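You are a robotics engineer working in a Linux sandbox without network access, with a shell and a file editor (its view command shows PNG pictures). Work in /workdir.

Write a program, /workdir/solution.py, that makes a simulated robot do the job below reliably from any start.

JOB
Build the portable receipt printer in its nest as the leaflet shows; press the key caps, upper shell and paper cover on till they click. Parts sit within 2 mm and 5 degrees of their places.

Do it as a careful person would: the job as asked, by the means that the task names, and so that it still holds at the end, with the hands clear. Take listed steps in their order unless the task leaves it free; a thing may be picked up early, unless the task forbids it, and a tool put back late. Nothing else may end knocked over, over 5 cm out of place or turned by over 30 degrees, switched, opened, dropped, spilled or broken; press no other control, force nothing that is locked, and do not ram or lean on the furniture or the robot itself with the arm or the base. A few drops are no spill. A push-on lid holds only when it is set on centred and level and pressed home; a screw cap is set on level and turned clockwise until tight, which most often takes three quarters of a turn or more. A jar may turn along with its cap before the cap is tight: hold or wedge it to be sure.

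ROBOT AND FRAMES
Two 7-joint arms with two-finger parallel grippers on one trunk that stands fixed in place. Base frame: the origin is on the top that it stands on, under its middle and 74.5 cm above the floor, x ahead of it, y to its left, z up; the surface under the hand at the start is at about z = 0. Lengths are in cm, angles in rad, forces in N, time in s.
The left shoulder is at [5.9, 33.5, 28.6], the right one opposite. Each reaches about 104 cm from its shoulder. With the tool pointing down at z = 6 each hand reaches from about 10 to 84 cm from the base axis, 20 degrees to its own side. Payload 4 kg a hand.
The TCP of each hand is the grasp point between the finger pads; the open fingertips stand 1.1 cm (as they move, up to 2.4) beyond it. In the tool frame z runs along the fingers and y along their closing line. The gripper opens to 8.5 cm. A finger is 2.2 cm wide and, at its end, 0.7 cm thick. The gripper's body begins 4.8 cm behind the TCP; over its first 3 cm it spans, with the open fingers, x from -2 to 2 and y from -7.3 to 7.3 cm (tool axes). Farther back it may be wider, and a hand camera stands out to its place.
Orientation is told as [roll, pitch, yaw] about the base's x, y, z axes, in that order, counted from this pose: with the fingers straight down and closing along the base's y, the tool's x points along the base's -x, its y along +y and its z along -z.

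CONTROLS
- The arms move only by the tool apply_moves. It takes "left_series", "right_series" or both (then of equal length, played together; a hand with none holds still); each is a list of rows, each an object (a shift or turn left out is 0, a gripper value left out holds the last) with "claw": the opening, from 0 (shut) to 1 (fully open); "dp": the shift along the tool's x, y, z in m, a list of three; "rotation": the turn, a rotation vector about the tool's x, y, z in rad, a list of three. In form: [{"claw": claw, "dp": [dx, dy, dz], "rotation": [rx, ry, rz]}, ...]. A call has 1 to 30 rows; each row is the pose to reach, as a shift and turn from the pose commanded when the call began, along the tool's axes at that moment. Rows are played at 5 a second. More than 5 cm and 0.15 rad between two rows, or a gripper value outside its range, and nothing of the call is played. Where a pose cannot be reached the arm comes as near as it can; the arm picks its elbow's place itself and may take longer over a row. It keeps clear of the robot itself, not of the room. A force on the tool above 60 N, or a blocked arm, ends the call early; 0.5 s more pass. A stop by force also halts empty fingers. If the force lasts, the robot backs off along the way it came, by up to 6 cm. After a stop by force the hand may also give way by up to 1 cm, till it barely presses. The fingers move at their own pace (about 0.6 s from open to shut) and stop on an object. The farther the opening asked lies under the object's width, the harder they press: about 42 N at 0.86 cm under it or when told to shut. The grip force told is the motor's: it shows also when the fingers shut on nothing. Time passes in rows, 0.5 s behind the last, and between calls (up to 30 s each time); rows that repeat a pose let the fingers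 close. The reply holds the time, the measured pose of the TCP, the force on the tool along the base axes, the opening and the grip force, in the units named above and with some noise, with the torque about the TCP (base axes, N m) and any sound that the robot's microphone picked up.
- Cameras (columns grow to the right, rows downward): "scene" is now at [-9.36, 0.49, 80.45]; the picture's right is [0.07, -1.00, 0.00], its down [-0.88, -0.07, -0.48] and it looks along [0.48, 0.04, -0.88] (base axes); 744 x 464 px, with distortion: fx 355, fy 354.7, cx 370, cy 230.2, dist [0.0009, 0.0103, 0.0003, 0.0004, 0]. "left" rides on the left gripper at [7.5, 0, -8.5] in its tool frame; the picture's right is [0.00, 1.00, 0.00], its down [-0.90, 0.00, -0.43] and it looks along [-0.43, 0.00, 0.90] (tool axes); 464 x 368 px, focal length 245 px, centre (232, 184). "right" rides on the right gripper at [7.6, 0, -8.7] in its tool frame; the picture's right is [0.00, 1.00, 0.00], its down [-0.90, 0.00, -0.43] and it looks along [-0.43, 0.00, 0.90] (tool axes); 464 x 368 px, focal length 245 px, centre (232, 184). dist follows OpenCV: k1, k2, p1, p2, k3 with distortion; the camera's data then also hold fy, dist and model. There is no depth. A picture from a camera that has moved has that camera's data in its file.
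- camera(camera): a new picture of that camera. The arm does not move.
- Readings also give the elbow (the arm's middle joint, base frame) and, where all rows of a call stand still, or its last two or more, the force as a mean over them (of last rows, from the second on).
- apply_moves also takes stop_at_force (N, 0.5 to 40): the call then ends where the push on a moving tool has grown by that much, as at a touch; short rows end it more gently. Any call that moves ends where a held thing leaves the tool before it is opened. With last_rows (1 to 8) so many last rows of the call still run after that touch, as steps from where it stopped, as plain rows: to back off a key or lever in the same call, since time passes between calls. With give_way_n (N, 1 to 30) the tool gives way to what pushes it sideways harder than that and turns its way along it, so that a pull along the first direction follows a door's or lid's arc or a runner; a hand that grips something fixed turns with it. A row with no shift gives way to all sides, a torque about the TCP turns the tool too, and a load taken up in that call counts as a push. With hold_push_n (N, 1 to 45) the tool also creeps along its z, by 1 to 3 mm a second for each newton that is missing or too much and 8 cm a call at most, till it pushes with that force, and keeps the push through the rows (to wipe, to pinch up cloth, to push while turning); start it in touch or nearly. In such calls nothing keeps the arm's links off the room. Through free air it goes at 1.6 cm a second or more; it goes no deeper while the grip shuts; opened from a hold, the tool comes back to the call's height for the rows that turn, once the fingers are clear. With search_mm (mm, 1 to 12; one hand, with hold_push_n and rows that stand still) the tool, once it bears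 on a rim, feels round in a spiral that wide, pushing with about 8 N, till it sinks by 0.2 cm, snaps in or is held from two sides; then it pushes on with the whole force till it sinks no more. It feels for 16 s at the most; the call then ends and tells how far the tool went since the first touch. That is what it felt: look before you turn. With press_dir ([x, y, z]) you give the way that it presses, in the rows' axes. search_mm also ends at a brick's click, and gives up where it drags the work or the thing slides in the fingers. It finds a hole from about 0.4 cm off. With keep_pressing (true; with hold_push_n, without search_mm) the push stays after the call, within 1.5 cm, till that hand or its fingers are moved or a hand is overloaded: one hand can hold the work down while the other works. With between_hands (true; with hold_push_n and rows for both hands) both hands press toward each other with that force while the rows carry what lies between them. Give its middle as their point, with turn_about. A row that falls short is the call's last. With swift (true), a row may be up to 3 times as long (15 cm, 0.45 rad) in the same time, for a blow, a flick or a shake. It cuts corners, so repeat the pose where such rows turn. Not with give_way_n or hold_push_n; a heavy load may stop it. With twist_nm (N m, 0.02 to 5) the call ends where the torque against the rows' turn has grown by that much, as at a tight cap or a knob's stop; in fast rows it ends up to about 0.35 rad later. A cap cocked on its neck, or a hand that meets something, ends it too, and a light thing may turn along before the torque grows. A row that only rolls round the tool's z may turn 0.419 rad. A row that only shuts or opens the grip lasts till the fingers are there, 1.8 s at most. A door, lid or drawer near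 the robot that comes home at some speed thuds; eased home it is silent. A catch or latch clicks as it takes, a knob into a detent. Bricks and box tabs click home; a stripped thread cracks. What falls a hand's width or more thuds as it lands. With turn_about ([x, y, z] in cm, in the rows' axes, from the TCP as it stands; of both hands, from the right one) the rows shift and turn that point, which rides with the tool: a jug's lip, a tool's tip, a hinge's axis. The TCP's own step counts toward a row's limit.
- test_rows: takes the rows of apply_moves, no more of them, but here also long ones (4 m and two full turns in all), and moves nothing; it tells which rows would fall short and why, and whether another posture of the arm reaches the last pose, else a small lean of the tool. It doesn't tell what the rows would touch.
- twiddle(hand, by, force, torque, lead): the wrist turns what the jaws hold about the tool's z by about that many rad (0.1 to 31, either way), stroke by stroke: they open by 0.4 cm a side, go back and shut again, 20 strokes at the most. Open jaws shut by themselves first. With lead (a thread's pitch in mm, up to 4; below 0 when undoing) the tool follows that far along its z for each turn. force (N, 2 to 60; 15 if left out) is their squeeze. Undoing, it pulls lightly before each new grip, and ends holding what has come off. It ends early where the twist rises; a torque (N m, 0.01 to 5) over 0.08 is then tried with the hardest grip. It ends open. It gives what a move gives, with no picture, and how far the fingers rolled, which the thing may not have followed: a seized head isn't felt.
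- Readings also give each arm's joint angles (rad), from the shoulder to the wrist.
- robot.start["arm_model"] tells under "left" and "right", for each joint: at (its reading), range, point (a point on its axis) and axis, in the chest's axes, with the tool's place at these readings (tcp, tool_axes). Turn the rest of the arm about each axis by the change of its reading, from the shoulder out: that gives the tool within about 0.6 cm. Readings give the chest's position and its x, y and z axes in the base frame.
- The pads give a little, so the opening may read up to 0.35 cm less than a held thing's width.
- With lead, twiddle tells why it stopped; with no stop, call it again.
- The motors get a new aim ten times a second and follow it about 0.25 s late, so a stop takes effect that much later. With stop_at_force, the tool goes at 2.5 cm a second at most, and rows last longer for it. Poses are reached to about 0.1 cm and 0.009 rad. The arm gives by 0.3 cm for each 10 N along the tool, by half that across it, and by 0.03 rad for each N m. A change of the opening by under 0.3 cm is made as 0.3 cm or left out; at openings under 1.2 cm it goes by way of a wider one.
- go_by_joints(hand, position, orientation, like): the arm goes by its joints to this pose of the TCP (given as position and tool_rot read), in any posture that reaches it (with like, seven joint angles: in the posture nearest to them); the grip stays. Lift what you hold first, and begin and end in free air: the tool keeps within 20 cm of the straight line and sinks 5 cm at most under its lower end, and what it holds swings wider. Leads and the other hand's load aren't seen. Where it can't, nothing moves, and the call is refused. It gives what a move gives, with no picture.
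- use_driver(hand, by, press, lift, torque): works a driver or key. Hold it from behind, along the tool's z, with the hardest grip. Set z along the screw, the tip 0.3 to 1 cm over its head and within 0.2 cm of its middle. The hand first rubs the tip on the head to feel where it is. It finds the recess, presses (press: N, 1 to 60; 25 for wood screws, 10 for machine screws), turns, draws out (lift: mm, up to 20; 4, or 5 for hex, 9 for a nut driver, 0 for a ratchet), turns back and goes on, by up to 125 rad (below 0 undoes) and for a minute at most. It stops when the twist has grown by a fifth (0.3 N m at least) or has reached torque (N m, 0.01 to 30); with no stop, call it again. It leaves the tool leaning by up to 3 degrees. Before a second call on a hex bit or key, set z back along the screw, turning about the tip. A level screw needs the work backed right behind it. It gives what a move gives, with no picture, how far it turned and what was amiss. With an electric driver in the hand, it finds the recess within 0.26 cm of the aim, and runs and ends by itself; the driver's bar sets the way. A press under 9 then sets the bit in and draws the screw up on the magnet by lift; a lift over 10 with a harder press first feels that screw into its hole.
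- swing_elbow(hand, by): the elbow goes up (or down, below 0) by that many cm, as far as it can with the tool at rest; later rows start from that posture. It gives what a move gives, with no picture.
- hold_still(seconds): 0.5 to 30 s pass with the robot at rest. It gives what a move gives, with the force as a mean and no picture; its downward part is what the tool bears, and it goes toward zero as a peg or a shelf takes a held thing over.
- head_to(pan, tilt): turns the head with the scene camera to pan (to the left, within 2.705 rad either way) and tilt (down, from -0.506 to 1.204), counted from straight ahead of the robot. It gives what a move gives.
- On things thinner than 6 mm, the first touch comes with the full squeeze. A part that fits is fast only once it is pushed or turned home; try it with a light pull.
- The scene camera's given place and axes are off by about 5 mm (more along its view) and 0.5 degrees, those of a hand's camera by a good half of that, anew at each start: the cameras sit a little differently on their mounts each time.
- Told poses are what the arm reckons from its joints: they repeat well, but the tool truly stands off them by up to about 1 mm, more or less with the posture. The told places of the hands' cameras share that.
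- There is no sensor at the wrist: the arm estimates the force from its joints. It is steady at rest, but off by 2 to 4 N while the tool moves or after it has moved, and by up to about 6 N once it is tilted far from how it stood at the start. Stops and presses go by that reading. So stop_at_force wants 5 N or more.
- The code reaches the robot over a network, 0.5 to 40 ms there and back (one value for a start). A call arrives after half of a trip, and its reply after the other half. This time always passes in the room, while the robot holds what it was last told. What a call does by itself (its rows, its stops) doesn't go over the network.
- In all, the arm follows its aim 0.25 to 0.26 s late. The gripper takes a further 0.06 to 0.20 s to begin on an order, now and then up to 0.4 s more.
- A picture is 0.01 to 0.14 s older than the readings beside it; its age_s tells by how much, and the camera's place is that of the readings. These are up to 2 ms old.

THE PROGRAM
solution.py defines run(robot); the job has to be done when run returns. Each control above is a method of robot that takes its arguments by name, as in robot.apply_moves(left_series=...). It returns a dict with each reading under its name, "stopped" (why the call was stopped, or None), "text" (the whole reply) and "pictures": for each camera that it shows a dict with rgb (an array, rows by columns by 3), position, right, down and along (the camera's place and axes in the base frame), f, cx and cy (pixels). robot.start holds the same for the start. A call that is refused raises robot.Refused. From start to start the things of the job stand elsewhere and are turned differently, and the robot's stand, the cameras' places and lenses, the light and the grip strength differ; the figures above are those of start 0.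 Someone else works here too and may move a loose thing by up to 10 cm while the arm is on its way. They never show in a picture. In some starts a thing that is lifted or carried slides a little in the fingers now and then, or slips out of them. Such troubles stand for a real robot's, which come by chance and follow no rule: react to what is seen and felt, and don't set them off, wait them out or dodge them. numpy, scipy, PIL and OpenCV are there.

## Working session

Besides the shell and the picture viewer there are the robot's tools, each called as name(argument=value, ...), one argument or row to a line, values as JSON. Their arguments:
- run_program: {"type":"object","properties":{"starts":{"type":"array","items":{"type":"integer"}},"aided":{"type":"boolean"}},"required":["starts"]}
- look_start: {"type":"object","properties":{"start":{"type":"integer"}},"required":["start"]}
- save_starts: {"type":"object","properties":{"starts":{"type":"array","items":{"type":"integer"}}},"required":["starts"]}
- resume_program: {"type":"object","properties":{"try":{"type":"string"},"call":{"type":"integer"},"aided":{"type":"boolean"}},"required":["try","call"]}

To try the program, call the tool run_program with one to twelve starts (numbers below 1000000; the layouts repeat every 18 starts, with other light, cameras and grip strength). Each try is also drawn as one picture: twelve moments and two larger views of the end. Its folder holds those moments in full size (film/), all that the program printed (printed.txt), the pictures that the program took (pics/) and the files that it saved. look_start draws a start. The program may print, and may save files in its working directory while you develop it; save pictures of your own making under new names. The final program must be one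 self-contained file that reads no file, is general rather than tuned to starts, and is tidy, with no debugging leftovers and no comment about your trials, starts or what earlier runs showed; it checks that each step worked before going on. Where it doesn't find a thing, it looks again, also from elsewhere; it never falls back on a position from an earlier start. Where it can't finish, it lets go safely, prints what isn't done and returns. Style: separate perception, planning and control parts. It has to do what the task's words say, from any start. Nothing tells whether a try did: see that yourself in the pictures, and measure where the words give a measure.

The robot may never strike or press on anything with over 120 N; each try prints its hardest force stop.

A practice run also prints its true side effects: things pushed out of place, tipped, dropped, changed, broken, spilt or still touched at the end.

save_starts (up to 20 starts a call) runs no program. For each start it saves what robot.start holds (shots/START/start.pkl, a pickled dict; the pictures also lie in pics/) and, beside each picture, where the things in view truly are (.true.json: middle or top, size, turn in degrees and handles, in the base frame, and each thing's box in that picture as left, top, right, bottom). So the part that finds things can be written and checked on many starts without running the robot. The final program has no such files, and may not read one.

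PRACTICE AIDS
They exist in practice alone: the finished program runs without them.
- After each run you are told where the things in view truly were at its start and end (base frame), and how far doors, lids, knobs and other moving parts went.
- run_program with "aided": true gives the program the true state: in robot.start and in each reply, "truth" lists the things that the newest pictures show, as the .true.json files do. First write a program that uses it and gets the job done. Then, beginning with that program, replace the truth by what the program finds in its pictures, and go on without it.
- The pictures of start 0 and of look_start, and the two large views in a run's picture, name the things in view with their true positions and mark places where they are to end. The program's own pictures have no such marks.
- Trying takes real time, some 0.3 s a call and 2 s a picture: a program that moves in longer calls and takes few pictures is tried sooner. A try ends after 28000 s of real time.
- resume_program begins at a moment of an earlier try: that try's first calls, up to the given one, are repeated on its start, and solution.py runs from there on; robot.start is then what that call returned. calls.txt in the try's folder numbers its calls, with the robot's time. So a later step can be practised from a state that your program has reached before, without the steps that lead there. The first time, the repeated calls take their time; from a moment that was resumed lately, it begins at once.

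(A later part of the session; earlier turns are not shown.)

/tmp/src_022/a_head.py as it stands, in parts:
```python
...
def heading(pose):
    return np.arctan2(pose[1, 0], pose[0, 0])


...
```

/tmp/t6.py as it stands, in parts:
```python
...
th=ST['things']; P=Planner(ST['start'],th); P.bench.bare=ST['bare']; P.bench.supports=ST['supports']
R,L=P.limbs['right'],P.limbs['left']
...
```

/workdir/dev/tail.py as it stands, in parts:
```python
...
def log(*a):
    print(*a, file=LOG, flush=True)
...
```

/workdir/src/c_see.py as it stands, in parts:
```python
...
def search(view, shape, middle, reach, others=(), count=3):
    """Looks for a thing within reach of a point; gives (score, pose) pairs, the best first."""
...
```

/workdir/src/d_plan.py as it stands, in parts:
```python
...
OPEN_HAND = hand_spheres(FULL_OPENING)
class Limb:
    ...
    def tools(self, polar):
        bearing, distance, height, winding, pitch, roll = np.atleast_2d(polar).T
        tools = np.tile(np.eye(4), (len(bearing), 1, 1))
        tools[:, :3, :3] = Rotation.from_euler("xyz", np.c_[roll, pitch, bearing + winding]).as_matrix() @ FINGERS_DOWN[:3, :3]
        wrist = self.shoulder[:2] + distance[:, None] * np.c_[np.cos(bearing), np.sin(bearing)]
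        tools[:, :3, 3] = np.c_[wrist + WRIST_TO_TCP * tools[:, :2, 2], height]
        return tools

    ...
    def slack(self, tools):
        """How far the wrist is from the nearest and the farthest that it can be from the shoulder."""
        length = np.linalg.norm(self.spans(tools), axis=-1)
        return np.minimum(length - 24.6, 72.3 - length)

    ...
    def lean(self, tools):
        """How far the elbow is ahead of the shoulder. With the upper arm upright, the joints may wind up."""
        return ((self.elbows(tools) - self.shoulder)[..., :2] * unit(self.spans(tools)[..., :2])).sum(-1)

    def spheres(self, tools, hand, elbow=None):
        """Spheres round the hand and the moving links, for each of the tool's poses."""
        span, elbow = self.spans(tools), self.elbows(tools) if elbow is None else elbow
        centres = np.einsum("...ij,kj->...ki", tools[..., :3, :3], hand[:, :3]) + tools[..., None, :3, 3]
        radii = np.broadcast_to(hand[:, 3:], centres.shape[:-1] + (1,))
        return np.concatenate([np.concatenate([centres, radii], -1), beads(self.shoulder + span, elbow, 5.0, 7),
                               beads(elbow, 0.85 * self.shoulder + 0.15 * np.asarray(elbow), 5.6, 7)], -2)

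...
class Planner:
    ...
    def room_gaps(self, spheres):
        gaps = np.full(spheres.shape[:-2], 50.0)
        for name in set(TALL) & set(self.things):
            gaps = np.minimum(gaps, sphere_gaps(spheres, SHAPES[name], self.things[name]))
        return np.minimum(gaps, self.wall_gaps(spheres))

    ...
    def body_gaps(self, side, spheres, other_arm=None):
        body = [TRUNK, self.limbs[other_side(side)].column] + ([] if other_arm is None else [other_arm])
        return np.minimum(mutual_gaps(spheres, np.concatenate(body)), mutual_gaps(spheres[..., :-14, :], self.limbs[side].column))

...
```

```bash
cd /workdir && cat src/e_control.py
```

```text
# ======================================================================== control

class Arm:
    """Moves one arm and takes pictures with its camera. `readings` is shared with the other arm."""

    def __init__(self, robot, side, limb, readings):
        self.robot, self.side, self.limb, self.readings = robot, side, limb, readings
        self.mount = inverse(self.tool) @ told_camera(robot.start["pictures"][side])
        self.aim = self.tool        # the pose that the arm was last told to take; rows count from there
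        self.load = None
        self.clicks = 0

    def reading(self, name):
        return np.array(self.readings[f"{self.side}_{name}"], float)

    @property
    def tool(self):
        roll, pitch, yaw = self.reading("tool_rot")
        return pose_at(*self.reading("position"), yaw, pitch, roll) @ FINGERS_DOWN

    @property
    def opening(self):
        return float(self.reading("opening"))

    @property
    def sense(self):
        return 1 if self.side == "left" else -1

    @property
    def polar(self):
        """The arm's polar pose, with the winding counted as its last joint has it."""
        polar = self.limb.polar(self.tool)
        by_joint = PI - self.sense * self.reading("joint angles")[6]
        polar[3] = by_joint + wrapped(polar[3] - by_joint)
        return polar

    @property
    def spheres(self):
        return self.limb.spheres(self.tool, hand_spheres(self.opening, self.load), self.reading("elbow"))

    @property
    def floor(self):
        """The least height at which the TCP travels."""
        corners = placed(self.load.pose, SHAPES[self.load.name].corners) if self.load else np.zeros((1, 3))
        return CRUISE + max(fingertip(0), -(corners @ self.tool[2, :3]).min())

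    def above(self, tool):
        return raised(tool, max(self.floor - tool[2, 3], 3.0))

    def series(self, steps):
        """The rows for (pose, opening) steps, with turns that go on growing past half a turn."""
        rows, turn = [], np.zeros(3)
        for pose, opening in steps:
            twist = twist_between(self.aim, pose)
            turn = min((twist[3:] + 2 * PI * k * unit(twist[3:]) for k in (0, -1)), key=lambda t: np.linalg.norm(t - turn))
            if np.linalg.norm(turn) > 5.2:
                break
            rows.append({"dp": (twist[:3] / 100).tolist(), "rotation": turn.tolist()})
            if opening is not None:
                rows[-1]["claw"] = float(np.clip(opening / FULL_OPENING, 0, 1))
        return {f"{self.side}_series": rows}

    def order(self, control, goal=None, **arguments):
        """Calls one of the robot's controls, which may have a goal for the tool. Tells whether it ran to its end."""
        try:
            reply = control(**arguments)
        except self.robot.Refused as refusal:
            raise Trouble(f"the {self.side} arm refused a move ({refusal})") from None
        self.readings.update(reply)
        self.clicks += "snap" in reply["text"].partition("heard")[2]
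        done = not reply["stopped"] and "out of reach" not in reply["text"]
        miss = twist_between(self.tool, self.tool if goal is None else goal)
        self.aim = twisted(self.tool, 0.75 * miss * (done and np.linalg.norm(miss[:3]) < 0.3))
        return done

    def play(self, steps, **options):
        """Goes through (pose, opening) steps. Tells whether it got to the last one without a stop."""
        calls = [steps[k:k + 30] for k in range(0, len(steps), 30)]
        return all(self.order(self.robot.apply_moves, call[-1][0], **self.series(call), **options) for call in calls)

    def try_out(self, steps):
        """Whether the arm can go through the steps, and whether it can reach the last one at all."""
        try:
            text = self.robot.test_rows(**self.series(steps[::-1][::len(steps) // 30 + 1][::-1]))["text"]
        except self.robot.Refused:
            return True, True
        return "every row is in reach" in text, "no clear posture" not in text

    def go(self, *legs, **options):
        """Goes straight along each leg: (pose, longest step) or (pose, longest step, opening)."""
        steps, pose = [], self.aim
        for goal, step, *opening in legs:
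            twist = twist_between(pose, goal)
            count = int(max(np.linalg.norm(twist[:3]) / step, np.linalg.norm(twist[3:]) / 0.135)) + 1
            steps += [(twisted(pose, twist * (k + 1) / count), opening[0] if opening else None) for k in range(count)]
            pose = goal
        return self.play(steps, **options)

    def rise(self):
        """Goes straight up to the travelling height."""
        if self.tool[2, 3] < self.floor - 0.3:
            self.go((raised(self.aim, 1.2), 0.6), (self.above(self.aim), 2.5))

    def set_opening(self, opening):
        return self.play([(self.aim, opening)] * 2)

    def push(self, force, **options):
        """Presses straight down."""
        rows = self.series([(self.aim, None)] * (2 if options else 6))
        self.order(self.robot.apply_moves, **rows, hold_push_n=force, press_dir=(-self.aim[2, :3]).tolist(), **options)

    def raise_elbow(self):
        try:
            self.order(self.robot.swing_elbow, hand=self.side, by=30)
        except Trouble:
            pass

    def unwind(self):
        """Gets the upper arm out of a twisted posture, with the tool at a safe height. Tells whether there was one."""
        if abs(self.reading("joint angles")[2]) < 1.25:
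            return False
        self.go((raised(self.tool, max(self.floor + 8 - self.tool[2, 3], 0)), 3))
        bearing, winding = self.polar[[0, 3]]
        like = [-self.sense * bearing, 0.4, 0.0, 1.6, 0.0, 1.3, self.sense * (PI - winding)]
        return self.order(self.robot.go_by_joints, hand=self.side, position=self.reading("position").tolist(),
                          orientation=self.reading("tool_rot").tolist(), like=[float(angle) for angle in like])

    def look(self):
        view = View(self.robot.camera(camera=self.side)["pictures"][self.side], self.tool @ self.mount)
        view.hide_fingers(self.tool, self.opening)
        view.balance(self.tool[:3, 3], 20)
        return view


class Mover:
    """Takes the two arms about the room along the planner's ways."""

    def __init__(self, robot, planner):
        self.planner = planner
        readings = dict(robot.start)
        self.arms = {side: Arm(robot, side, planner.limbs[side], readings) for side in SIDES}

    def travel(self, arm, goal, opening=None, then=()):
        """Takes a clear way to the goal, if the arm can also reach the poses that follow."""
        width, other_arm = max(arm.opening, opening or 0), self.arms[other_side(arm.side)].spheres
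        if mutual_gaps(arm.limb.spheres(np.array([goal, *then]), hand_spheres(width, arm.load)), other_arm).min() < 2.5:
            return False
        for _ in range(2):
            ways = self.planner.ways(arm.side, arm.polar, arm.limb.polar(goal), width, arm.load, arm.floor, other_arm)
            for way in islice(ways, 0, 30, 5):
                playable, reachable = arm.try_out([(tool, opening) for tool in (*way, *then)])
                if playable:
                    return arm.play([(tool, opening) for tool in (*way, way[-1])])
                if not reachable:
                    break
            if not arm.unwind():
                break
        return False

    def make_room(self, arm, tools):
        """Parks the other arm, unless it is clear already of this one's work at and between the poses."""
        idle = self.arms[other_side(arm.side)]
        polar = [arm.polar] + [arm.limb.polar(tool) for tool in tools]
        sweep = np.concatenate([np.linspace(a, b, 6) for a, b in zip(polar, polar[1:])])
        busy = arm.limb.spheres(arm.limb.tools(sweep), OPEN_HAND).reshape(-1, 4)
        if mutual_gaps(idle.spheres, busy) < 9:
            self.park(idle, busy)

    def park(self, arm, busy):
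        return any(polar_distance(polar, arm.polar) < 3 or self.travel(arm, arm.limb.tools(polar)[0])
                   for polar in self.planner.parking(arm.side, arm.polar, busy)[:8])

    def visit(self, arm, tool, then=(), later=()):
        """Takes an open, empty hand to a pose, with the other arm out of its way there and at the `later` poses."""
        self.make_room(arm, [tool, *later])
        return self.travel(arm, tool, FULL_OPENING, then)

    def withdraw(self, point):
        """Takes both hands well away from a point of the bench."""
        for arm in self.arms.values():
            if np.linalg.norm(arm.tool[:2, 3] - point[:2]) < 30:
                self.park(arm, beads(point, point + [0, 0, 40], 14, 4))
```

```bash
cd /workdir && sed -n 1,250p src/f_job.py
```

```text
# ======================================================================== the job

GOOD_FIT, CLEAR_FIT = 0.42, 0.5
LANDMARKS = ("nest", "upper shell", "lower shell", "board", "printer module", "battery")
# How far a thing may be from where it is expected: along and about the three axes.
IN_NEST = np.array([0.15, 0.15, 0.02, 0.002, 0.002, 0.012])
IN_SEAT = np.array([0.2, 0.2, 0.1, 0.01, 0.01, 0.03])
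IN_HAND = np.array([0.25, 0.06, 0.15, 0.004, 0.04, 0.012])


class Lookout:
    """Keeps the places of the things up to date, and goes looking for those that are missing."""

    def __init__(self, robot, planner, mover):
        self.robot, self.planner, self.mover = robot, planner, mover
        self.things, self.bench = planner.things, planner.bench
        self.seated = []
        self.sure = set()           # the things that a hand camera has seen where they are thought to be
        self.leads = {}             # other places where the head camera may have seen a thing
        self.overview = None

    @property
    def loose(self):
        return [name for name in STEPS if name in self.things and name not in self.seated]

    def around(self, point, reach, *skipped):
        """The things near a point, as (shape, pose) pairs."""
        return [(SHAPES[name], pose) for name, pose in self.things.items() if name not in (*skipped, "board rest")
                and np.linalg.norm(pose[:2, 3] - point[:2]) < reach + SHAPES[name].radius]

    def beside(self, name):
        return self.around(self.things[name][:3, 3], SHAPES[name].radius + 4, name)

    # ---- with the head camera

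    def read_overview(self, picture):
        """Takes the things that have no place yet from a picture of the whole bench."""
        view = View(picture)
        view.hide_spheres(TRUNK)
        for arm in self.mover.arms.values():
            view.hide_spheres(np.concatenate([arm.spheres, arm.limb.column]))
        view.balance(np.array([25.0, 0, 0]), 45)
        for name in SEARCH_ORDER:
            if name not in self.things and (name == "nest" or "nest" in self.things):
                finds = [find for find in sightings(view, name, self.things) if name not in STEPS or self.may_lie(name, find[1])]
                self.leads[name] = [pose[:3, 3] for _, pose in finds[:4]]
                if finds and finds[0][0] > (0.2 if name in STEPS else 0.25):
                    self.things[name] = finds[0][1]
            if name in TALL and name in self.things:
                view.hidden |= view.outlines([(SHAPES[name], self.things[name])])
            if name == TALL[-1] and "leaflet" in self.things:
                view.hidden |= view.outlines([(BACKGROUND, levelled(self.things["leaflet"], 0))])
        self.bench.add(view)
        self.overview = view

    def look_round(self, pan):
        self.robot.head_to(pan=float(pan), tilt=1.15)
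        self.read_overview(self.robot.camera(camera="scene")["pictures"]["scene"])

    def survey(self):
        """Finds the nest and the room, measures how the hand cameras sit, and has a close look at each part."""
        self.read_overview(self.robot.start["pictures"]["scene"])
        for arm in self.mover.arms.values():
            arm.raise_elbow()
        for pan in (0.0, 0.9, -0.9):
            if "nest" not in self.things:
                self.look_round(pan)
        if "nest" not in self.things:
            raise Trouble("the nest is nowhere to be seen")
        self.bench.supports += list(placed(self.things["nest"], [(-30, 20, 0), (30, 20, 0)]))
        for arm in self.mover.arms.values():
            self.calibrate(arm)
        if not any("nest" in self.sure or self.inspect_nest() for _ in range(4)):
            raise Trouble("the nest can't be made out")
        for name in STEPS:
            if name not in self.sure:
                self.find(name)

    # ---- with the hand cameras

    def calibrate(self, arm):
        """Finds how the hand's camera sits, from three views of a large thing."""
        windings = (1.4, PI, 2 * PI - 1.4)[::1 if arm.polar[3] < PI else -1]
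        for name in (name for name in LANDMARKS if name in self.things):
            choices = [self.planner.viewpoints(arm.side, self.things[name][:3, 3], height, winding)
                       for winding, height in zip(windings, (9.5, 17, 9.5))]
            if not all(tools and tools[0][0] < 4 for tools in choices):
                continue
            views = [arm.look() for tools in choices if any(self.mover.visit(arm, tool) for _, tool in tools[:3])]
            if len(views) < 3:
                continue
            twist, found = calibrate(views, SHAPES[name], self.things[name], 0.3 if name == "nest" else PI, self.beside(name))
            if found.quality > 0.55:
                arm.mount = twisted(arm.mount, twist)
                self.settle(name, found.pose)
                if name == "nest" and facing(views, found.pose) is not found.pose:
                    self.things["nest"] = facing(views, found.pose)
                    self.things["leaflet"] = leaflet_pose(self.overview, self.things["nest"])
                self.refresh(views[1])
                return

    def inspect_nest(self):
        shape, guess = SHAPES["nest"], self.things["nest"]
        view = self.view_of(guess[:3, 3])
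        found = view and best_fit(view, shape, matches(view, shape, guess, 2.5, 0.2), self.beside("nest"))
        if found and found.quality > CLEAR_FIT:
            self.settle("nest", levelled(found.pose, 0.0))
        return "nest" in self.sure

    def settle(self, name, pose):
        """Notes where a hand camera has seen a thing. The first such thing shows how far the head camera is off."""
        if not self.sure and name in self.things:
            error = (pose - self.things[name])[:3, 3] * [1, 1, 0]
            self.things.update({other: shifted(place, error) for other, place in self.things.items()})
            self.overview.camera = shifted(self.overview.camera, error)
        self.things[name] = pose
        self.sure.add(name)
        self.bench.supports.append(pose[:3, 3])
        if name == "board" and pose[2, 3] > 1 and "board rest" not in self.things:
            self.things["board rest"] = raised(pose, -pose[2, 3])

    def may_lie(self, name, pose):
        """Whether there is room for a thing at a pose. The leaflet's pictures and its lower edge can look like parts."""
        x, y, _ = placed(inverse(levelled(self.things["leaflet"], 0)), pose[:3, 3])
        return (y < (14 if abs(x) > 22 else -1.5)
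                and all(thing_gap(name, pose, other, self.things[other]) > -0.35 for other in self.sure - {name} if other in self.things))

    def spot(self, view, name, point, reach=12.0):
        """Looks in a picture for a loose thing near a point, and notes its pose if it is there."""
        shape, others = SHAPES[name], self.around(point, reach + 4, name)
        fits = [best_fit(view, shape, search(view, shape, point, reach, others), others)]
        if name in self.things:
            fits.append(best_fit(view, shape, [(1.0, self.things[name])], others))
        if name in self.sure and name in self.things:
            fits += [found for found in [fit(view, shape, self.things[name], others)] if offset(shape, self.things[name], found.pose)[0] < 0.4]
        fits = [found for found in fits if found.quality > CLEAR_FIT and found.count > 9
                and view.share(shape, found.pose) > 0.45 and self.may_lie(name, found.pose)]
        if fits:
            self.settle(name, max(fits, key=lambda found: found.quality).pose)
        return bool(fits)

    def refresh(self, view, skip=None):
        """Checks the loose things that should be in full view, and follows those that have been moved."""
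        self.bench.add(view)
        for name in (*self.loose, "cradle"):
            shape, pose = SHAPES[name], self.things.get(name)
            if name == skip or pose is None or view.share(shape, pose) < 0.9 or view.depth(pose[:3, 3]) > 30:
                continue
            if name not in self.sure or fit(view, shape, pose, self.beside(name)).quality < GOOD_FIT:
                if not self.spot(view, name, pose[:3, 3], 12.0 if name in self.sure else 4.0):
                    self.sure.discard(name)

    def view_of(self, point):
        """A picture of a point of the bench from the hand that gets there best. One that is there already turns."""
        choices = []
        for arm in self.mover.arms.values():
            distance, winding = np.linalg.norm(arm.tool[:2, 3] - point[:2]), arm.polar[3]
            winding += np.copysign(2.0, PI - winding) * (distance < 7)
            choices += [(cost + 0.04 * distance, arm, tool) for cost, tool in self.planner.viewpoints(arm.side, point, 15, winding)[:3]]
        for _, arm, tool in sorted(choices, key=first):
            if self.mover.visit(arm, tool):
                return arm.look()

    def haunts(self, name):
        """Points at which to look for a part: where it was, where the head camera may see it, and then everywhere."""
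        last = self.things.get(name, self.things["nest"])[:3, 3]
        if name in self.things:
            yield from (last, last)
            del self.things[name]
        for pan in (None, np.arctan2(last[1], last[0] + 16)):
            if pan is not None:
                self.mover.withdraw(last)
                self.look_round(pan)
            yield from (point for point in self.leads.pop(name, []) if np.linalg.norm(point - last) > 4)
            self.things.pop(name, None)
        yield from self.planner.sweep(last)

    def find(self, name):
        """Looks for a loose part till a hand camera has seen it clearly."""
        self.sure.discard(name)
        for point in self.haunts(name):
            view = self.view_of(point)
            if view:
                found = self.spot(view, name, point, 14.0)
                self.refresh(view, name)
                if found:
                    return True
        return False

    # ---- at the nest

    def in_hand(self, view, arm):
        """The arm's load as it is known, or as the picture shows it where it has clearly slid in the fingers."""
        name, pose, grip = arm.load
        shape, expected = SHAPES[name], arm.tool @ pose
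        others, tips = self.around(expected[:3, 3], 12), arm.tool @ pose_at(z=fingertip(grip.width))
        for doubt, least in ((1.0, 0.5), (2.5, 0.6)):
            found = fit(view, shape, expected, others, doubt * IN_HAND, tips)
            if found.quality > least:
                shift, angle = offset(shape, expected, found.pose)
                return Load(name, inverse(arm.tool) @ found.pose, grip) if shift > 0.3 or angle > 0.06 else arm.load
        return arm.load

    def align(self, view, body):
        """Measures the nest together with all that is in it. The body, a (shape, pose) pair, may hide some of that."""
        nest, group = self.things["nest"], ["nest", *self.seated]
        riders = [(SHAPES[name], self.things[name]) for name in self.seated]
        found = fit(view, SHAPES["nest"], nest, [body, *self.around(nest[:3, 3], 14, *group)], IN_NEST, riders=riders)
        if found.quality > GOOD_FIT:
            change = levelled(found.pose, nest[2, 3]) @ inverse(nest)
            self.things.update({name: change @ self.things[name] for name in group})

    def measure_host(self, view, host, body):
        self.align(view, body)
        found = fit(view, SHAPES[host], self.things[host], [body, *self.beside(host)], 0.4 * IN_NEST)
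        if found.quality > GOOD_FIT and found.count > 50:
            self.things[host] = levelled(found.pose, self.things[host][2, 3])

    def in_seat(self, view, name, turn):
        """Whether a part that has been let go is in its seat; None where the picture doesn't tell."""
        shape, seat = SHAPES[name], SHAPES[name].seat
        self.align(view, (shape, self.things.pop(name)))
        self.things[name] = wanted = self.things[seat.host] @ seat.pose @ turn
        if seat.lead > shape.top:       # sunk in a bay, it shows no edges but only its bright top
            top = placed(wanted, [(x * shape.half[0], 0, shape.top) for x in (-0.6, 0, 0.6)])
            return True if sample(view.balanced, view.project(top)).min() > 0.7 else None
        found = fit(view, shape, wanted, self.beside(name), IN_SEAT)
        if found.quality < GOOD_FIT:
            return False if found.quality < 0.25 and found.count > 60 and not shape.clear else None
        shift, angle = offset(shape, wanted, found.pose)
        fits = shift < 0.3 and angle < 0.08
        self.things[name] = levelled(found.pose, wanted[2, 3]) if fits else found.pose
        return fits

    def confirm(self, arm, name, turn):
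        """Checks a part that was felt to go home. It is believed to be there unless it is seen to be elsewhere."""
        view, point = arm.look(), self.things[name][:3, 3]
        verdict = self.in_seat(view, name, turn)
        if verdict is None:
            view = self.view_of(point) or view
            verdict = self.in_seat(view, name, turn)
        if verdict is None:
            verdict = not self.spot(view, name, point, 14.0) or np.linalg.norm(self.things[name][:3, 3] - point) < 0.3
        return verdict


class Job:
    """Mounts the parts one by one."""
```

```bash
cd /workdir && sed -n 251,500p src/f_job.py; cat dev/tail.py
```

```text
    def __init__(self, robot):
        self.things = {}
        self.planner = Planner(robot.start, self.things)
        self.mover = Mover(robot, self.planner)
        self.lookout = Lookout(robot, self.planner, self.mover)
        self.arms, self.seated = self.mover.arms, self.lookout.seated
        self.busy_side = None
        self.failed_picks = []

    # ---- choosing what to do

    def plans(self, name, due):
        """The plans for a part, the best first. Only one that is due goes to its seat."""
        def cost(plan):
            arm = self.arms[plan.side]
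            failures = sum(np.abs(twist_between(plan.pick, pick) * [1, 1, 1, 3, 3, 3]).max() < 1 for pick in self.failed_picks)
            return (plan.cost + 0.2 * abs(arm.limb.polar(plan.pick)[3] - arm.polar[3]) + (plan.side != self.busy_side)
                    + 4 * failures)

        seatings = self.planner.seatings(name) if due else []
        plans = self.planner.direct(name, self.things[name], seatings)
        if min(map(cost, plans), default=np.inf) > 8 and (seatings or not due):
            plans += [plan._replace(cost=plan.cost + 4) for plan in self.planner.staged(name, seatings)]
        best = {}
        for plan in sorted(plans, key=cost):
            best.setdefault((plan.side, plan.pick.tobytes()), plan)
        return list(best.values())[:8]

    def next_part(self, name):
        """The part to take in hand now: the one that is due, or one that is in its way."""
        if name not in self.lookout.sure and not self.lookout.find(name):
            raise Missing(f"the {name} is nowhere to be seen")
        for other in self.lookout.loose:
            if other != name and thing_gap(name, self.planner.seat_of(name), other, self.things[other]) < 0.3:
                return other
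        if not self.plans(name, True):
            for gap, other in self.planner.neighbours(name, self.lookout.loose):
                if gap < 4 and self.plans(other, False):
                    return other
        return name

    # ---- taking a part

    def approach(self, name, due):
        """Brings the fingers close over the part and makes sure how it lies. Gives the plan for it."""
        seen_from = None
        for _ in range(6):
            plans = self.plans(name, due)
            for plan in plans:
                arm = self.arms[plan.side]
                twist = twist_between(arm.tool, arm.above(plan.pick))
                if (seen_from is arm and np.linalg.norm(twist[:3]) < 2.0 and np.linalg.norm(twist[3:]) < 0.25
                        and plan.cost < plans[0].cost + 2):
                    return plan
            for plan in plans:
                arm = self.arms[plan.side]
                if self.mover.visit(arm, arm.above(plan.pick), [plan.pick], [arm.above(plan.goal @ plan.hold)]):
                    break
                self.failed_picks.append(plan.pick)
            else:
                raise Trouble(f"no hand can get at the {name}")
            self.busy_side, view = arm.side, arm.look()
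            seen_from = arm if self.lookout.spot(view, name, self.things[name][:3, 3]) else None
            self.lookout.refresh(view, name)
            if not seen_from and not self.lookout.find(name):
                break
        raise Trouble(f"the {name} is not where it was seen")

    def take(self, name, plan):
        arm, before = self.arms[plan.side], self.things[name]
        clearance = before[2, 3] + SHAPES[name].top + fingertip(plan.opening) + 0.8 - plan.pick[2, 3]
        arm.go((arm.above(plan.pick), 2), (raised(plan.pick, max(clearance, 2.5)), 1.2, plan.opening))
        still = fit(arm.look(), SHAPES[name], before, self.lookout.beside(name))
        if still.quality < 0.3 or np.abs(placed(still.pose, SHAPES[name].corners) - placed(before, SHAPES[name].corners)).max() > 0.25:
            self.failed_picks.append(plan.pick)
            raise Trouble(f"the {name} has moved")
        self.failed_picks.append(plan.pick)
        if not arm.go((plan.pick, 0.5), stop_at_force=8):
            raise Trouble(f"the fingers met something beside the {name}")
        arm.set_opening(plan.grip.width - 0.9)
        if not -0.45 < arm.opening - plan.grip.width < 0.25:
            arm.set_opening(plan.opening)
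            raise Trouble(f"the fingers did not close on the {name} as they should")
        self.failed_picks.pop()
        off = twist_between(plan.pick, arm.tool) * [1, 0, 1, 0, 1, 0]
        arm.load = Load(name, inverse(twisted(plan.hold, off)), plan.grip)
        del self.things[name]
        arm.rise()
        self.check_load(arm)

    def check_load(self, arm):
        if arm.opening < arm.load.grip.width - 0.55 or "left the" in (arm.readings["stopped"] or ""):
            name = arm.load.name
            below = arm.tool @ arm.load.pose
            self.things[name] = SHAPES[name].lying(*below[:2, 3], heading(below), 0.0)
            self.lookout.sure.discard(name)
            arm.load = None
            raise Trouble(f"the {name} slipped out of the fingers")

    def carry(self, arm, hover, put):
        """Takes the part in the hand to a pose from which it can go on to `put`. Tells whether it got there."""
        self.mover.make_room(arm, [hover, arm.above(put)])
        arrived = self.mover.travel(arm, hover, then=[arm.above(put), put])
        self.check_load(arm)
        return arrived

    # ---- putting it down

    def let_go(self, arm, spare):
        name, pose, grip = arm.load
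        self.things[name], arm.load = arm.tool @ pose, None
        hover = arm.above(arm.aim)
        arm.go((arm.aim, 1, max(grip.width + spare, 1.3)), (raised(arm.aim, 1.2), 0.7), (hover, 2.5), (hover, 1, FULL_OPENING))

    def set_down(self, arm):
        """Sets the part in the hand down on the bench; one that is due where it can be taken on to its seat."""
        name, pose, grip = arm.load
        held = [Plan(0.0, arm.side, grip, inverse(pose), arm.opening, arm.tool, None, False)]
        seatings = self.planner.seatings(name) if name == STEPS[len(self.seated)] else []
        plans = self.planner.via_bench(name, held, seatings) or self.planner.via_bench(name, held)
        for plan in plans[:8]:
            put = plan.goal @ plan.hold
            if self.carry(arm, arm.above(put), put):
                arm.go((raised(put, 2.0), 1.5), (raised(put, 1.2), 0.4))
                if not arm.go((raised(put, -0.8), 0.25), stop_at_force=6):
                    self.let_go(arm, 1.0)
                    self.things[name] = plan.goal
                    return
                arm.rise()
        raise Trouble(f"there is no way to set the {name} down")

    def free_hands(self):
        """Lifts the hands clear, and sets down what they hold."""
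        for arm in self.arms.values():
            try:
                arm.rise()
                if arm.load:
                    self.check_load(arm)
                    self.set_down(arm)
            except Trouble:
                pass

    # ---- seating it

    def line_up(self, arm, turn):
        """Brings the part up to its host and measures both; gives the tool's pose that seats the part."""
        name, pose, grip = arm.load
        shape, turn = SHAPES[name], raised(turn, grip.release)
        put = self.planner.seat_of(name) @ turn @ inverse(pose)
        if not any(self.carry(arm, porch, put) for porch in self.planner.porches(arm.side, arm.load, arm.tool, arm.above(put))):
            raise Trouble(f"there is no way to bring the {name} to its place")
        view = arm.look()
        arm.load = self.lookout.in_hand(view, arm)
        self.lookout.measure_host(view, shape.seat.host, (shape, arm.tool @ arm.load.pose))
        return self.planner.seat_of(name) @ turn @ inverse(arm.load.pose)

    def lower_into(self, arm, put):
        """Lowers the part into its guides, feeling for them if it lands on a rim. Tells whether it went home."""
        seat, release, clicks = SHAPES[arm.load.name].seat, arm.load.grip.release, arm.clicks
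        gate = seat.lead - release
        slack = 0.35 if seat.press or seat.clicks else max(0.28, 0.35 * gate)
        least = arm.floor - CRUISE + self.planner.top_near(put[:3, 3], 14 + SHAPES[arm.load.name].radius) + 0.8
        entry = raised(put, max(least - put[2, 3], gate + 0.8))

        def deep():
            return arm.tool[2, 3] - put[2, 3] < slack

        def home():
            return arm.clicks > clicks if seat.clicks else deep()

        arm.go((entry, 2.5), (entry, 1), (entry, 1), (raised(put, gate + 0.8), 1.5), (raised(put, gate + 0.4), 0.25))
        self.check_load(arm)
        arm.go((raised(put, gate + 0.3), 0.2), (raised(put, 0 if release else -0.6), 0.2), stop_at_force=6)
        self.check_load(arm)
        if not home() and deep():
            arm.push(12)
        if not home():
            arm.push(16 if seat.clicks else 8, search_mm=3)
        self.check_load(arm)
        return home()

    def press_home(self, arm, name):
        """Presses on a part with shut fingers. Tells whether it clicked."""
        spot, clicks = placed(self.things[name], SHAPES[name].seat.press), arm.clicks
        tips = placed(arm.aim, [(x, 0, fingertip(0)) for x in (-1.1, 1.1)])
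        tool = shifted(arm.aim, spot - [*tips.mean(0)[:2], tips[:, 2].min()])
        arm.go((arm.above(tool), 3, 0.0), (raised(tool, 1.0), 1.5))
        arm.go((raised(tool, -0.5), 0.25), stop_at_force=6)
        for force in (20, 30, 42):
            if arm.clicks == clicks:
                arm.push(force)
        arm.rise()
        arm.set_opening(FULL_OPENING)
        return arm.clicks > clicks

    def insert(self, name, plan):
        arm, seat = self.arms[plan.side], SHAPES[name].seat
        turn, clicks = pose_at(yaw=heading(plan.goal) - heading(self.planner.seat_of(name))), arm.clicks
        for _ in range(2):
            if self.lower_into(arm, self.line_up(arm, turn)):
                break
            arm.rise()
        else:
            raise Trouble(f"the {name} does not go into its place")
        self.let_go(arm, 0.5)
        if seat.press and arm.clicks == clicks and not self.press_home(arm, name):
            raise Trouble(f"the {name} does not click")
        if not self.lookout.confirm(arm, name, turn) and arm.clicks == clicks:
            self.lookout.sure.discard(name)
            raise Trouble(f"the {name} did not stay in its place")
        self.seated.append(name)

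    # ---- the whole

    def mount(self, name):
        """Tries to get a part into its seat till it is there."""
        troubles = []
        self.failed_picks.clear()
        for _ in range(12):
            try:
                part = self.next_part(name)
                plan = self.approach(part, part == name)
                self.take(part, plan)
                if plan.final:
                    return self.insert(name, plan)
                self.set_down(self.arms[plan.side])
            except Trouble as trouble:
                troubles.append(trouble)
                self.free_hands()
                if sum(isinstance(t, Missing) for t in troubles) > 1 or any(arm.load for arm in self.arms.values()):
                    break
        raise troubles[-1] if troubles else Trouble(f"the {name} could not be brought to its place")

    def run(self):
        try:
            self.lookout.survey()
            for name in STEPS:
                self.mount(name)
        except Trouble as trouble:
            print(f"Stopped: {trouble}. Not mounted: {', '.join(STEPS[len(self.seated):])}.")
        if "nest" in self.things:
            self.mover.withdraw(self.things["nest"][:3, 3])


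def run(robot):
    Job(robot).run()


# ------------------------------------------------------------------------ dev harness
import pickle, os, time, traceback
np.set_printoptions(precision=2, suppress=True, linewidth=200)
exec(open('/workdir/dev/names.py').read())
CFG = {}
exec(open('/workdir/dev/cfg.py').read(), CFG)
LOG = open('log.txt', 'w')
def log(*a):
    print(*a, file=LOG, flush=True)
class Spy:
    def __init__(s, r):
        s.r = r; s.start = r.start; s.Refused = r.Refused; s.n = CFG.get('CALL', 0); s.truth = {}; s.pics = 0; s.last = dict(r.start); s.note(r.start)
    def note(s, rep):
        for t in rep.get('truth') or []:
            s.truth[NAMES.get(t['name'], t['name'])] = t
    def __getattr__(s, k):
        def call(**kw):
            s.n += 1
            if s.last.get('clock', 0) > CFG.get('CAP', 1100): log('TROUBLE clock cap'); raise SystemExit
            try: rep = getattr(s.r, k)(**kw)
            except s.r.Refused as e: log('  [%d] REFUSED' % s.n, k, str(e)[:300]); raise
            s.note(rep); s.last.update({a: b for a, b in rep.items() if a != 'pictures'})
            if k in ('apply_moves', 'swing_elbow', 'go_by_joints'):
                side = kw.get('hand') or ('left' if 'left_series' in kw else 'right'); rows = kw.get(side + '_series', ())
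                extra = [l for l in rep['text'].splitlines() if not l.startswith(('left_', 'right_', 'clock', 'chest', 'head', 'stopped in')) and 'joints allow a turn' not in l]
                j = rep[side + '_joint angles']
                log('  [%d] %.1f %s %s %s' % (s.n, rep['clock'], side[0], 'n%d' % len(rows) if rows else k, ' '.join('%s=%s' % (a[:5], b) for a, b in kw.items() if 'series' not in a and rows)), rep[side + '_position'], 'yaw %.2f' % rep[side + '_tool_rot'][2], 'F', rep[side + '_wrist_force'], 'o', rep[side + '_opening'], 'j %.1f %.1f %.1f %.1f' % (j[0], j[1], j[2], j[6]), (rep['stopped'] or '').split('; the commanded')[0].replace('the force on the tool changed by as much as was asked', 'FORCE'), ' | '.join(extra)[:400])
            elif k == 'test_rows':
                if 'every row' not in rep['text']: log('  [%d] test' % s.n, rep['text'][:200].replace('\n', ' '))
            elif k == 'camera':
                s.pic = rep['pictures'][kw['camera']]; s.seen = rep.get('truth'); log('  [%d] picture %s #%d' % (s.n, kw['camera'], len(VIEWS))); s.pics += 1
            else: log('  [%d]' % s.n, k, kw)
            return rep
        return call
VIEWS = []
def shape_name(shape): return [n for n in SHAPES if SHAPES[n] is shape][0]
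def vs_truth(n, pose):
    t = JOB.spy.truth.get(n); sh = SHAPES[n]
    if not t: return ''
    return 'vs truth %s %.1f%s' % (placed(pose, sh.middle) - t['centre'], np.degrees(wrapped((heading(pose) - np.radians(t['yaw'])) * sh.fold) / max(sh.fold, 1)), ' tilt %d' % t['tilt'] if t.get('tilt') and n != 'roll' else '')
_fit = fit; DEPTH = [0]
def fit(view, shape, guess, *a, **k):
    f = _fit(view, shape, guess, *a, **k)
    if DEPTH[0] or not hasattr(view, 'rec'): return f
    n = shape_name(shape); d = twist_between(guess, f.pose)
    log('      fit %s q%.2f n%d' % (n, f.quality, f.count), d[:3], np.degrees(d[3:]).round(1), vs_truth(n, f.pose), '| guess', vs_truth(n, guess)[9:])
    view.rec['fits'].append((n, guess, f.pose, f.quality, [(shape_name(s), p) for s, p in (a[0] if a else ())], a[1:]))
    return f
_best_fit = best_fit
def best_fit(view, shape, *a, **k):
    DEPTH[0] += 1
    try: f = _best_fit(view, shape, *a, **k)
    finally: DEPTH[0] -= 1
    n = shape_name(shape); log('      best %s q%.2f n%d' % (n, f.quality, f.count), f.pose[:3, 3], vs_truth(n, f.pose) if f.count else '')
    return f
_calibrate = calibrate
def calibrate(views, shape, *a):
    r = _calibrate(views, shape, *a); log('      calibrated on', shape_name(shape), r[0][:3], np.degrees(r[0][3:]), 'q%.2f' % r[1].quality, r[1].pose[:3, 3], '%.1f' % np.degrees(heading(r[1].pose))); return r
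_look = Arm.look
def look(arm, *a, **k):
    v = _look(arm, *a, **k)
    v.rec = dict(pic=JOB.spy.pic, side=arm.side, tool=arm.tool, opening=arm.opening, mount=arm.mount, load=arm.load and (arm.load[0], arm.load[1], tuple(arm.load[2])), things=dict(JOB.things), seated=list(JOB.seated), truth=JOB.spy.seen, fits=[], call=JOB.spy.n, step=getattr(JOB, 'step', None))
    VIEWS.append(v.rec); return v
Arm.look = look
def show(x):
    if isinstance(x, Plan): return '%s cost %.1f grip %s open %.1f tilt %.2f final %s' % (x.side, x.cost, np.round(x.grip[:5], 2), x.opening, np.arccos(min(1, -x.pick[2, 2])), x.final)
    return x if isinstance(x, str) else x.side if isinstance(x, Arm) else str(x) if isinstance(x, np.ndarray) and x.shape == (3,) else ''
def traced(cls, name):
    f = getattr(cls, name)
    def g(self, *a, **k):
        log('%s %s' % (name, ' '.join(map(show, a))))
        try: return f(self, *a, **k)
        except Trouble as t:
            if not hasattr(t, 'told'): t.told = 1; log('   TROUBLE in', name, t)
            raise
    setattr(cls, name, g)
for _c, _ns in ((Job, 'next_part approach take insert set_down free_hands press_home'), (Lookout, 'calibrate find view_of look_round'), (Mover, 'park withdraw')):
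    for _n in _ns.split(): traced(_c, _n)
_ro = Lookout.read_overview
def read_overview(self, *a):
    t = time.process_time(); old = set(self.things); _ro(self, *a); log('overview %.0fs' % (time.process_time() - t))
    for n in SEARCH_ORDER:
        if n not in old: log('     ', n, self.things[n][:2, 3] if n in self.things else 'MISSING', vs_truth(n, self.things[n]) if n in self.things else '', len(self.leads.get(n, ())))
Lookout.read_overview = read_overview
_li = Job.lower_into
def lower_into(self, arm, put):
    r = _li(self, arm, put); d = twist_between(put, arm.tool); log('      lowered', r, d[:3], np.degrees(d[3:]).round(1)); return r
Job.lower_into = lower_into
_cf = Lookout.confirm
def confirm(self, arm, name, turn):
    r = _cf(self, arm, name, turn); st = SHAPES[name].seat; d = twist_between(self.things[st.host] @ st.pose, self.things[name] @ inverse(turn)); log('      confirmed', name, r, d[:3], np.degrees(d[3:]).round(1)); return r
Lookout.confirm = confirm
_ih = Lookout.in_hand
def in_hand(self, view, arm):
    r = _ih(self, view, arm)
    if r is not arm.load: log('      SLID', (r.pose - arm.load.pose)[:3, 3])
    return r
Lookout.in_hand = in_hand
_mount = Job.mount
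def mount(self, name):
    if name in self.seated: return
    self.step = name; L = self.lookout
    pickle.dump(dict(things=self.things, seated=self.seated, mounts={s: a.mount for s, a in self.arms.items()}, busy=self.busy_side, start={k: self.spy.start[k] for k in ('arm_model', 'chest axes', 'chest position')}, sure=L.sure, leads=L.leads, bare=L.bench.bare, supports=L.bench.supports, overview={k: v for k, v in L.overview.__dict__.items() if k not in ('known_slopes', 'rgb')}), open('state_%d.pkl' % self.spy.n, 'wb'))
    log('==== %s at call %d' % (name, self.spy.n))
    if name == CFG.get('STOP'): raise SystemExit
    return _mount(self, name)
Job.mount = mount
if CFG.get('RESUME'):
    ST = pickle.load(open(CFG['RESUME'], 'rb'))
    def survey(self):
        self.things.update(ST['things']); self.seated += ST['seated']; JOB.busy_side = ST['busy']; self.sure |= ST['sure']; self.leads = ST['leads']; self.bench.bare = ST["bare"]; self.bench.supports = ST["supports"]
        self.overview = View.__new__(View); self.overview.__dict__.update(ST['overview'])
        for s, a in JOB.arms.items(): a.mount = ST['mounts'][s]
    Lookout.survey = survey
if CFG.get('PATCH'): exec(open(CFG['PATCH']).read())
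def run(robot):
    global JOB
    spy = Spy(robot)
    if CFG.get('RESUME'):
        now = spy.start if 'left_position' in spy.start else robot.hold_still(seconds=0.5)
        spy.start = dict(now, **ST['start']); spy.start['pictures'] = pickle.load(open('/workdir/shots/1/start.pkl', 'rb'))['pictures']
    JOB = Job(spy); JOB.spy = spy
    try: JOB.run()
    except SystemExit: pass
    except Exception: traceback.print_exc(); log(traceback.format_exc())
    finally:
        pickle.dump(VIEWS, open('views.pkl', 'wb')); log('END seated', len(JOB.seated), 'clock', spy.last.get('clock'), 'pics', spy.pics, 'cpu %.0f' % time.process_time())
```

```bash
cd /workdir && cat /tmp/t6.py; cat dev/rep.py; cat dev/data.py; cat dev/lib.py | head -60; cat dev/sum.sh; ls runs | tail -30
```

```text
exec(open('/workdir/dev/data.py').read())
import cProfile,pstats
ST=pickle.load(open('/workdir/runs/023_start169/state_275.pkl','rb'))
th=ST['things']; P=Planner(ST['start'],th); P.bench.bare=ST['bare']; P.bench.supports=ST['supports']
R,L=P.limbs['right'],P.limbs['left']
tool=pose_at(3.58,-10.85,15.03,-2.09)@FINGERS_DOWN; lt=pose_at(45.94,33.17,23.89,-2.93)@FINGERS_DOWN
now=R.polar(tool); print(now)
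other=L.spheres(lt,OPEN_HAND)
busy=L.spheres(L.tools(np.linspace(L.polar(lt),L.polar(pose_at(18,-14,9,3.1)@FINGERS_DOWN),6)),OPEN_HAND).reshape(-1,4)
sp=R.spheres(tool,OPEN_HAND); print('slack',R.slack(tool),'lean',R.lean(tool),'body',P.body_gaps('right',sp),'room',P.room_gaps(sp))
print('contact gap',mutual_gaps(L.spheres(pose_at(15.94,-14.82,14.84,1.1)@FINGERS_DOWN,OPEN_HAND),sp))
def go():
  for goal in P.parking('right',now,busy)[:8]:
    t=time.process_time(); w=list(islice(P.ways('right',now,goal,8.5,None,9.0,other),1)); print(goal,len(w) and len(w[0]),'%.2f'%(time.process_time()-t))
cProfile.run('go()','/tmp/prof'); pstats.Stats('/tmp/prof').sort_stats('cumtime').print_stats(14)
class Ed:
    def __init__(s,p): s.p='/workdir/src/'+p; s.s=open(s.p).read()
    def __call__(s,a,b):
        assert s.s.count(a)==1,(s.s.count(a),a)
        s.s=s.s.replace(a,b); open(s.p,'w').write(s.s); return s
    def between(s,a,b,new):
        i=s.s.index(a); j=s.s.index(b,i) if b else len(s.s); s.s=s.s[:i]+new+s.s[j:]; open(s.p,'w').write(s.s); return s
exec(open('/workdir/dev/lib.py').read())
def load(run): return pickle.load(open(glob.glob('/workdir/runs/%s*/views.pkl'%run)[0],'rb'))
def view_of(r):
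    if r['mount'] is None or np.shape(r['mount'])==(6,):
        V=View(r['pic']); V.camera=twisted(V.camera,r['mount'] if r['mount'] is not None else np.zeros(6))
    else: V=View(r['pic'],r['tool']@r['mount'])
    V.hide_fingers(r['tool'],r['opening']); V.balance(r['tool'][:3,3],20); return V
import pickle,json,glob,time,sys
for _f in sorted(glob.glob('/workdir/src/[a-f]_*.py')): exec(compile(open(_f).read(),_f,'exec'))
np.set_printoptions(precision=3,suppress=True,linewidth=150)
NAMES={'grey lower shell':'lower shell','blue battery pack':'battery','charging jack':'jack','yellow-labelled printer module':'printer module','green control board':'board','display module':'display','white paper roll':'roll','green key cap':'green cap','red key cap':'red cap','orange upper shell':'upper shell','smoked paper cover':'cover','leaflet':'leaflet','roll cradle':'cradle','black parts bin':'black bin','yellow parts bin':'yellow bin','board rest':'board rest','nest':'nest'}
def true_pose(t):
    n=NAMES[t['name']]; c=t['centre']; y=np.radians(t['yaw']); sh=SHAPES[n]
    if n=='leaflet': return pose_at(c[0],c[1],0,y)@pose_at(0,-9.5,0,roll=sh.lean)
    return sh.lying(c[0],c[1],y,(1.4 if c[2]>1.5 else 0) if n=='board' else max(0,round(c[2]-1.5,1)) if n=='roll' else 0)
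def tool_pose(p,R):
    T=np.eye(4); T[:3,:3]=R; T[:3,3]=p; return T
def draw(view,shape,pose,others=(),half=None,size=400,gamma=0.7):
    c=placed(pose,shape.middle); u,w=view.project(c); half=half or np.linalg.norm(shape.half)*1.25; k=size/(2*half*view.focal[0]/view.depth(c))
    M=np.array([[k,0,size/2-k*u],[0,k,size/2-k*w]])
    im=(255*(view.rgb.clip(0,255)/255.)**gamma).astype(np.uint8); im[...,2]=np.where(view.hidden>0,np.minimum(255,im[...,2].astype(int)+50),im[...,2])
    im=cv2.warpAffine(im,M,(size,size),flags=cv2.INTER_CUBIC)
    e=Edges(view,[(shape,pose)],others,2)
    if e.count:
        o,f=e.peaks()
        for p,oo,ff in zip(view.project(e.points)@M[:,:2].T+M[:,2],o,f):
            cv2.circle(im,tuple(np.round(p*8).astype(int).tolist()),10,(0,255,0) if ff and abs(oo)<0.8 else (255,0,255),-1,cv2.LINE_AA,3)
    return im
def grid_save(ims,cols,out='/tmp/m0.png'):
    ims=list(ims)+[ims[0]*0]*(-len(ims)%cols)
    cv2.imwrite(out,np.concatenate([np.concatenate(ims[i:i+cols],1) for i in range(0,len(ims),cols)])[...,::-1])
def label(im,t): cv2.putText(im,t,(3,14),0,0.45,(255,255,0),1); return im
#!/bin/bash
# summary of a batch
for d in /workdir/runs/$1_*; do echo "== $(basename $d) $(tail -1 $d/log.txt)"; awk '/^====/{s=$0} /TROUBLE|SLID|confirmed.*False|searc=|REFUSED|Traceback|Error|lowered False|limit at|left the|thud/{print "   ", s, "|", substr($0,1,170)}' $d/log.txt | head -${2:-12}; done
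016_start128
016_start129
016_start130
016_start132
017_start126
018_start147
018_start148
018_start152
018_start153
018_start155
018_start156
018_start158
018_start161
019_start5
020_start7
021_start1
022_start165
022_start167
022_start169
022_start170
022_start171
022_start172
022_start174
022_start175
022_start176
022_start178
023_start167
023_start169
023_start180
023_start182
```

```bash
cd /workdir && python3 /tmp/t6.py 2>&1 | head -14; cat >> /tmp/t6.py <<'E'
E
cat > /tmp/t7.py <<'E'
exec(open('/tmp/t6.py').read().split('def go')[0])
for k in ('nest','leaflet','yellow bin','black bin'): print(k, th[k][:3,3], heading(th[k]))
# map of margins in bearing x distance for best winding at several heights
for h in (15,25,35):
  print('height',h)
  for d in (20,24,28,32,38,46,54):
    row=''
    for b in np.arange(-2.8,2.0,0.15):
        pol=np.array([(b,d,h,w,0,0) for w in np.arange(0.6,5.7,0.5)]); t=R.tools(pol); s=R.spheres(t,OPEN_HAND)
        m=np.array([R.slack(t),R.lean(t)-1,P.body_gaps('right',s,other)-1.5,P.room_gaps(s)-1.8])
        ok=(m>=0).all(0); row+=('%x'%ok.sum() if ok.any() else 'slbr'[np.argmin(m.max(1))] if m.max(1).min()<0 else '.')
    print('%3d'%d,row)
E
python3 /tmp/t7.py
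```

```text
[ 1.679 22.281 15.03   2.514  0.     0.   ]
slack 3.6949746951645075 lean 2.582513131232206 body 3.470803063023884 room 18.64811463455215
contact gap -2.090600504878467
[-2.4   32.    13.     2.514  0.     0.   ] 0 1.45
[-2.4   40.    24.     2.514  0.     0.   ] 0 1.52
[-2.4   25.    10.5    2.514  0.     0.   ] 0 1.40
[-2.7   32.    13.     2.514  0.     0.   ] 0 1.54
[-2.7   40.    24.     2.514  0.     0.   ] 0 1.63
[-2.1   32.    13.     2.514  0.     0.   ] 0 1.78
[-2.7   25.    10.5    2.514  0.     0.   ] 0 1.95
[-2.1   25.    10.5    2.514  0.     0.   ] 0 1.34
Fri Dec 25 10:13:12 2026    /tmp/prof

         6016005 function calls (6015957 primitive calls) in 12.640 seconds
[ 1.679 22.281 15.03   2.514  0.     0.   ]
slack 3.6949746951645075 lean 2.582513131232206 body 3.470803063023884 room 18.64811463455215
contact gap -2.090600504878467
nest [23.186  6.528  0.   ] -2.3754785043761366
leaflet [ 35.44  -10.232  -0.041] -2.363894872531435
yellow bin [83.622 18.856  0.01 ] 0.7822282864652538
black bin [ 12.323 -53.491  -0.001] 0.7730623783814273
height 15
 20 llllllllllrrrrrrrrrrrrllllllllll
 24 bbbbbbb6rrrrrrrrrrrrrr19bbbbba52
 28 bbbbbb83rrrrrrrrrrrrrrr7bbbb93bb
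 32 bbbbbb4rrrrrrrrrrrrrrrr5bbbb82bb
 38 bbbbb9rrrrrrrrrrrrrrrrr2bbbbb3bb
 46 bbbbb7rrrrrrrrrrrrrrrrr2bbbbbbab
 54 bbbbbrrrrrrrrrrrrrrrrrrrbbbb7b5b
height 25
 20 llllllllllllllllllllllllllllllll
 24 lllllllllllrrrrrrlllllllllllllll
 28 llllllllrrrrrrrrrrrrrlllllllllll
 32 bbbbbb4rrrrrrrrrrrrrrr8bbbbbba2b
 38 bbbbb9rrrrrrrrrrrrrrrr4bbbbbbb3b
 46 bbbbb7rrrrrrrrrrrrrrrrrbbbbbbba6
 54 bbbbbrrrrrrrrrrrrrrrrrrbbbbb7b2b
height 35
 20 llllllllllllllllllllllllllllllll
 24 llllllllllllllllllllllllllllllll
 28 lllllllllrrrrrrrrrrlllllllllllll
 32 lllllllrrrrrrrrrrrrrrllllllllllb
 38 bbbbb9rrrrrrrrrrrrrrr3bbbbbbbb6b
 46 bbbbb7rrrrrrrrrrrrrrrr9bbbbbbbb7
 54 bbbbbrrrrrrrrrrrrrrrrr4bbbbb319b
```

```bash
cd /workdir && python3 - <<'E'
import re,glob,collections
D=collections.defaultdict(list)
for f in sorted(glob.glob('runs/02[23]_*/log.txt')+glob.glob('runs/018_*/log.txt')):
    L=open(f).read().splitlines()
    for i,l in enumerate(L):
        if l.strip().startswith('confirmed'):
            name=re.match(r'\s*confirmed (.*) (True|False)',l)
            if not name: continue
            n=name.group(1)
            j=i-1
            while j>0 and not L[j].strip().startswith('lowered'): j-=1
            qs=[re.search(r'q([\d.]+) n(\d+)',x).groups() for x in L[j:i] if x.strip().startswith('fit '+n)]
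            D[n].append('%s%s'%('/'.join('%s:%s'%(q[2:],c) for q,c in qs),'' if name.group(2)=='True' else '(F)'))
for n,v in D.items(): print(n,' '.join(v))
E
```

```text
lower shell 77:155 70:144 76:143 75:154 82:142 15:153/18:164 81:153 73:154 77:143 83:158 71:143 80:145 82:152 71:143 82:143 72:144 79:153 43:150 75:151 79:154 77:143
jack 67:14 56:14 61:14 61:14 56:14 50:14 61:14 61:14 61:14 56:14 67:14 50:14 61:14 53:13(F) 67:14 56:14 67:14
battery 81:28 81:28 76:29 84:28 88:28 81:28 88:28 84:28 76:29 76:29 88:28 88:29 76:29 82:29 81:28 84:28
printer module 79:52 82:58 73:58 76:58 80:52 78:51 77:58 80:52 85:58 79:52 84:52 80:52 82:52 81:50 79:52 82:52
board 83:116 88:121 89:119 81:120 85:122 82:113 87:122 82:117 83:114 83:114 85:122 86:115 84:114 80:117 85:118 83:123
red cap 64:18 59:18 73:18 55:18 68:18 73:18 64:18 71:20 68:18 55:18 62:20 73:18 55:18 71:20 59:18 77:18
green cap 64:18 55:18 77:18 59:18 64:18 73:18 59:18 64:18 64:18 59:18 68:18 55:18 55:18 55:18 64:18 59:18
display 82:18 82:18 80:16 80:16 80:16 76:13 80:16 73:18 77:18 81:17 75:16 80:16 80:16 80:16 80:16 81:17
upper shell 75:133 72:130 82:128 70:134 72:126 69:133 76:125 82:124 80:130 77:123 77:121 81:123 82:124 81:124 80:124
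roll              
cover 74:30 83:31 82:30 79:24 70:26 82:29 86:31 75:24 82:24 79:24 74:31 80:31 75:24 89:31
```

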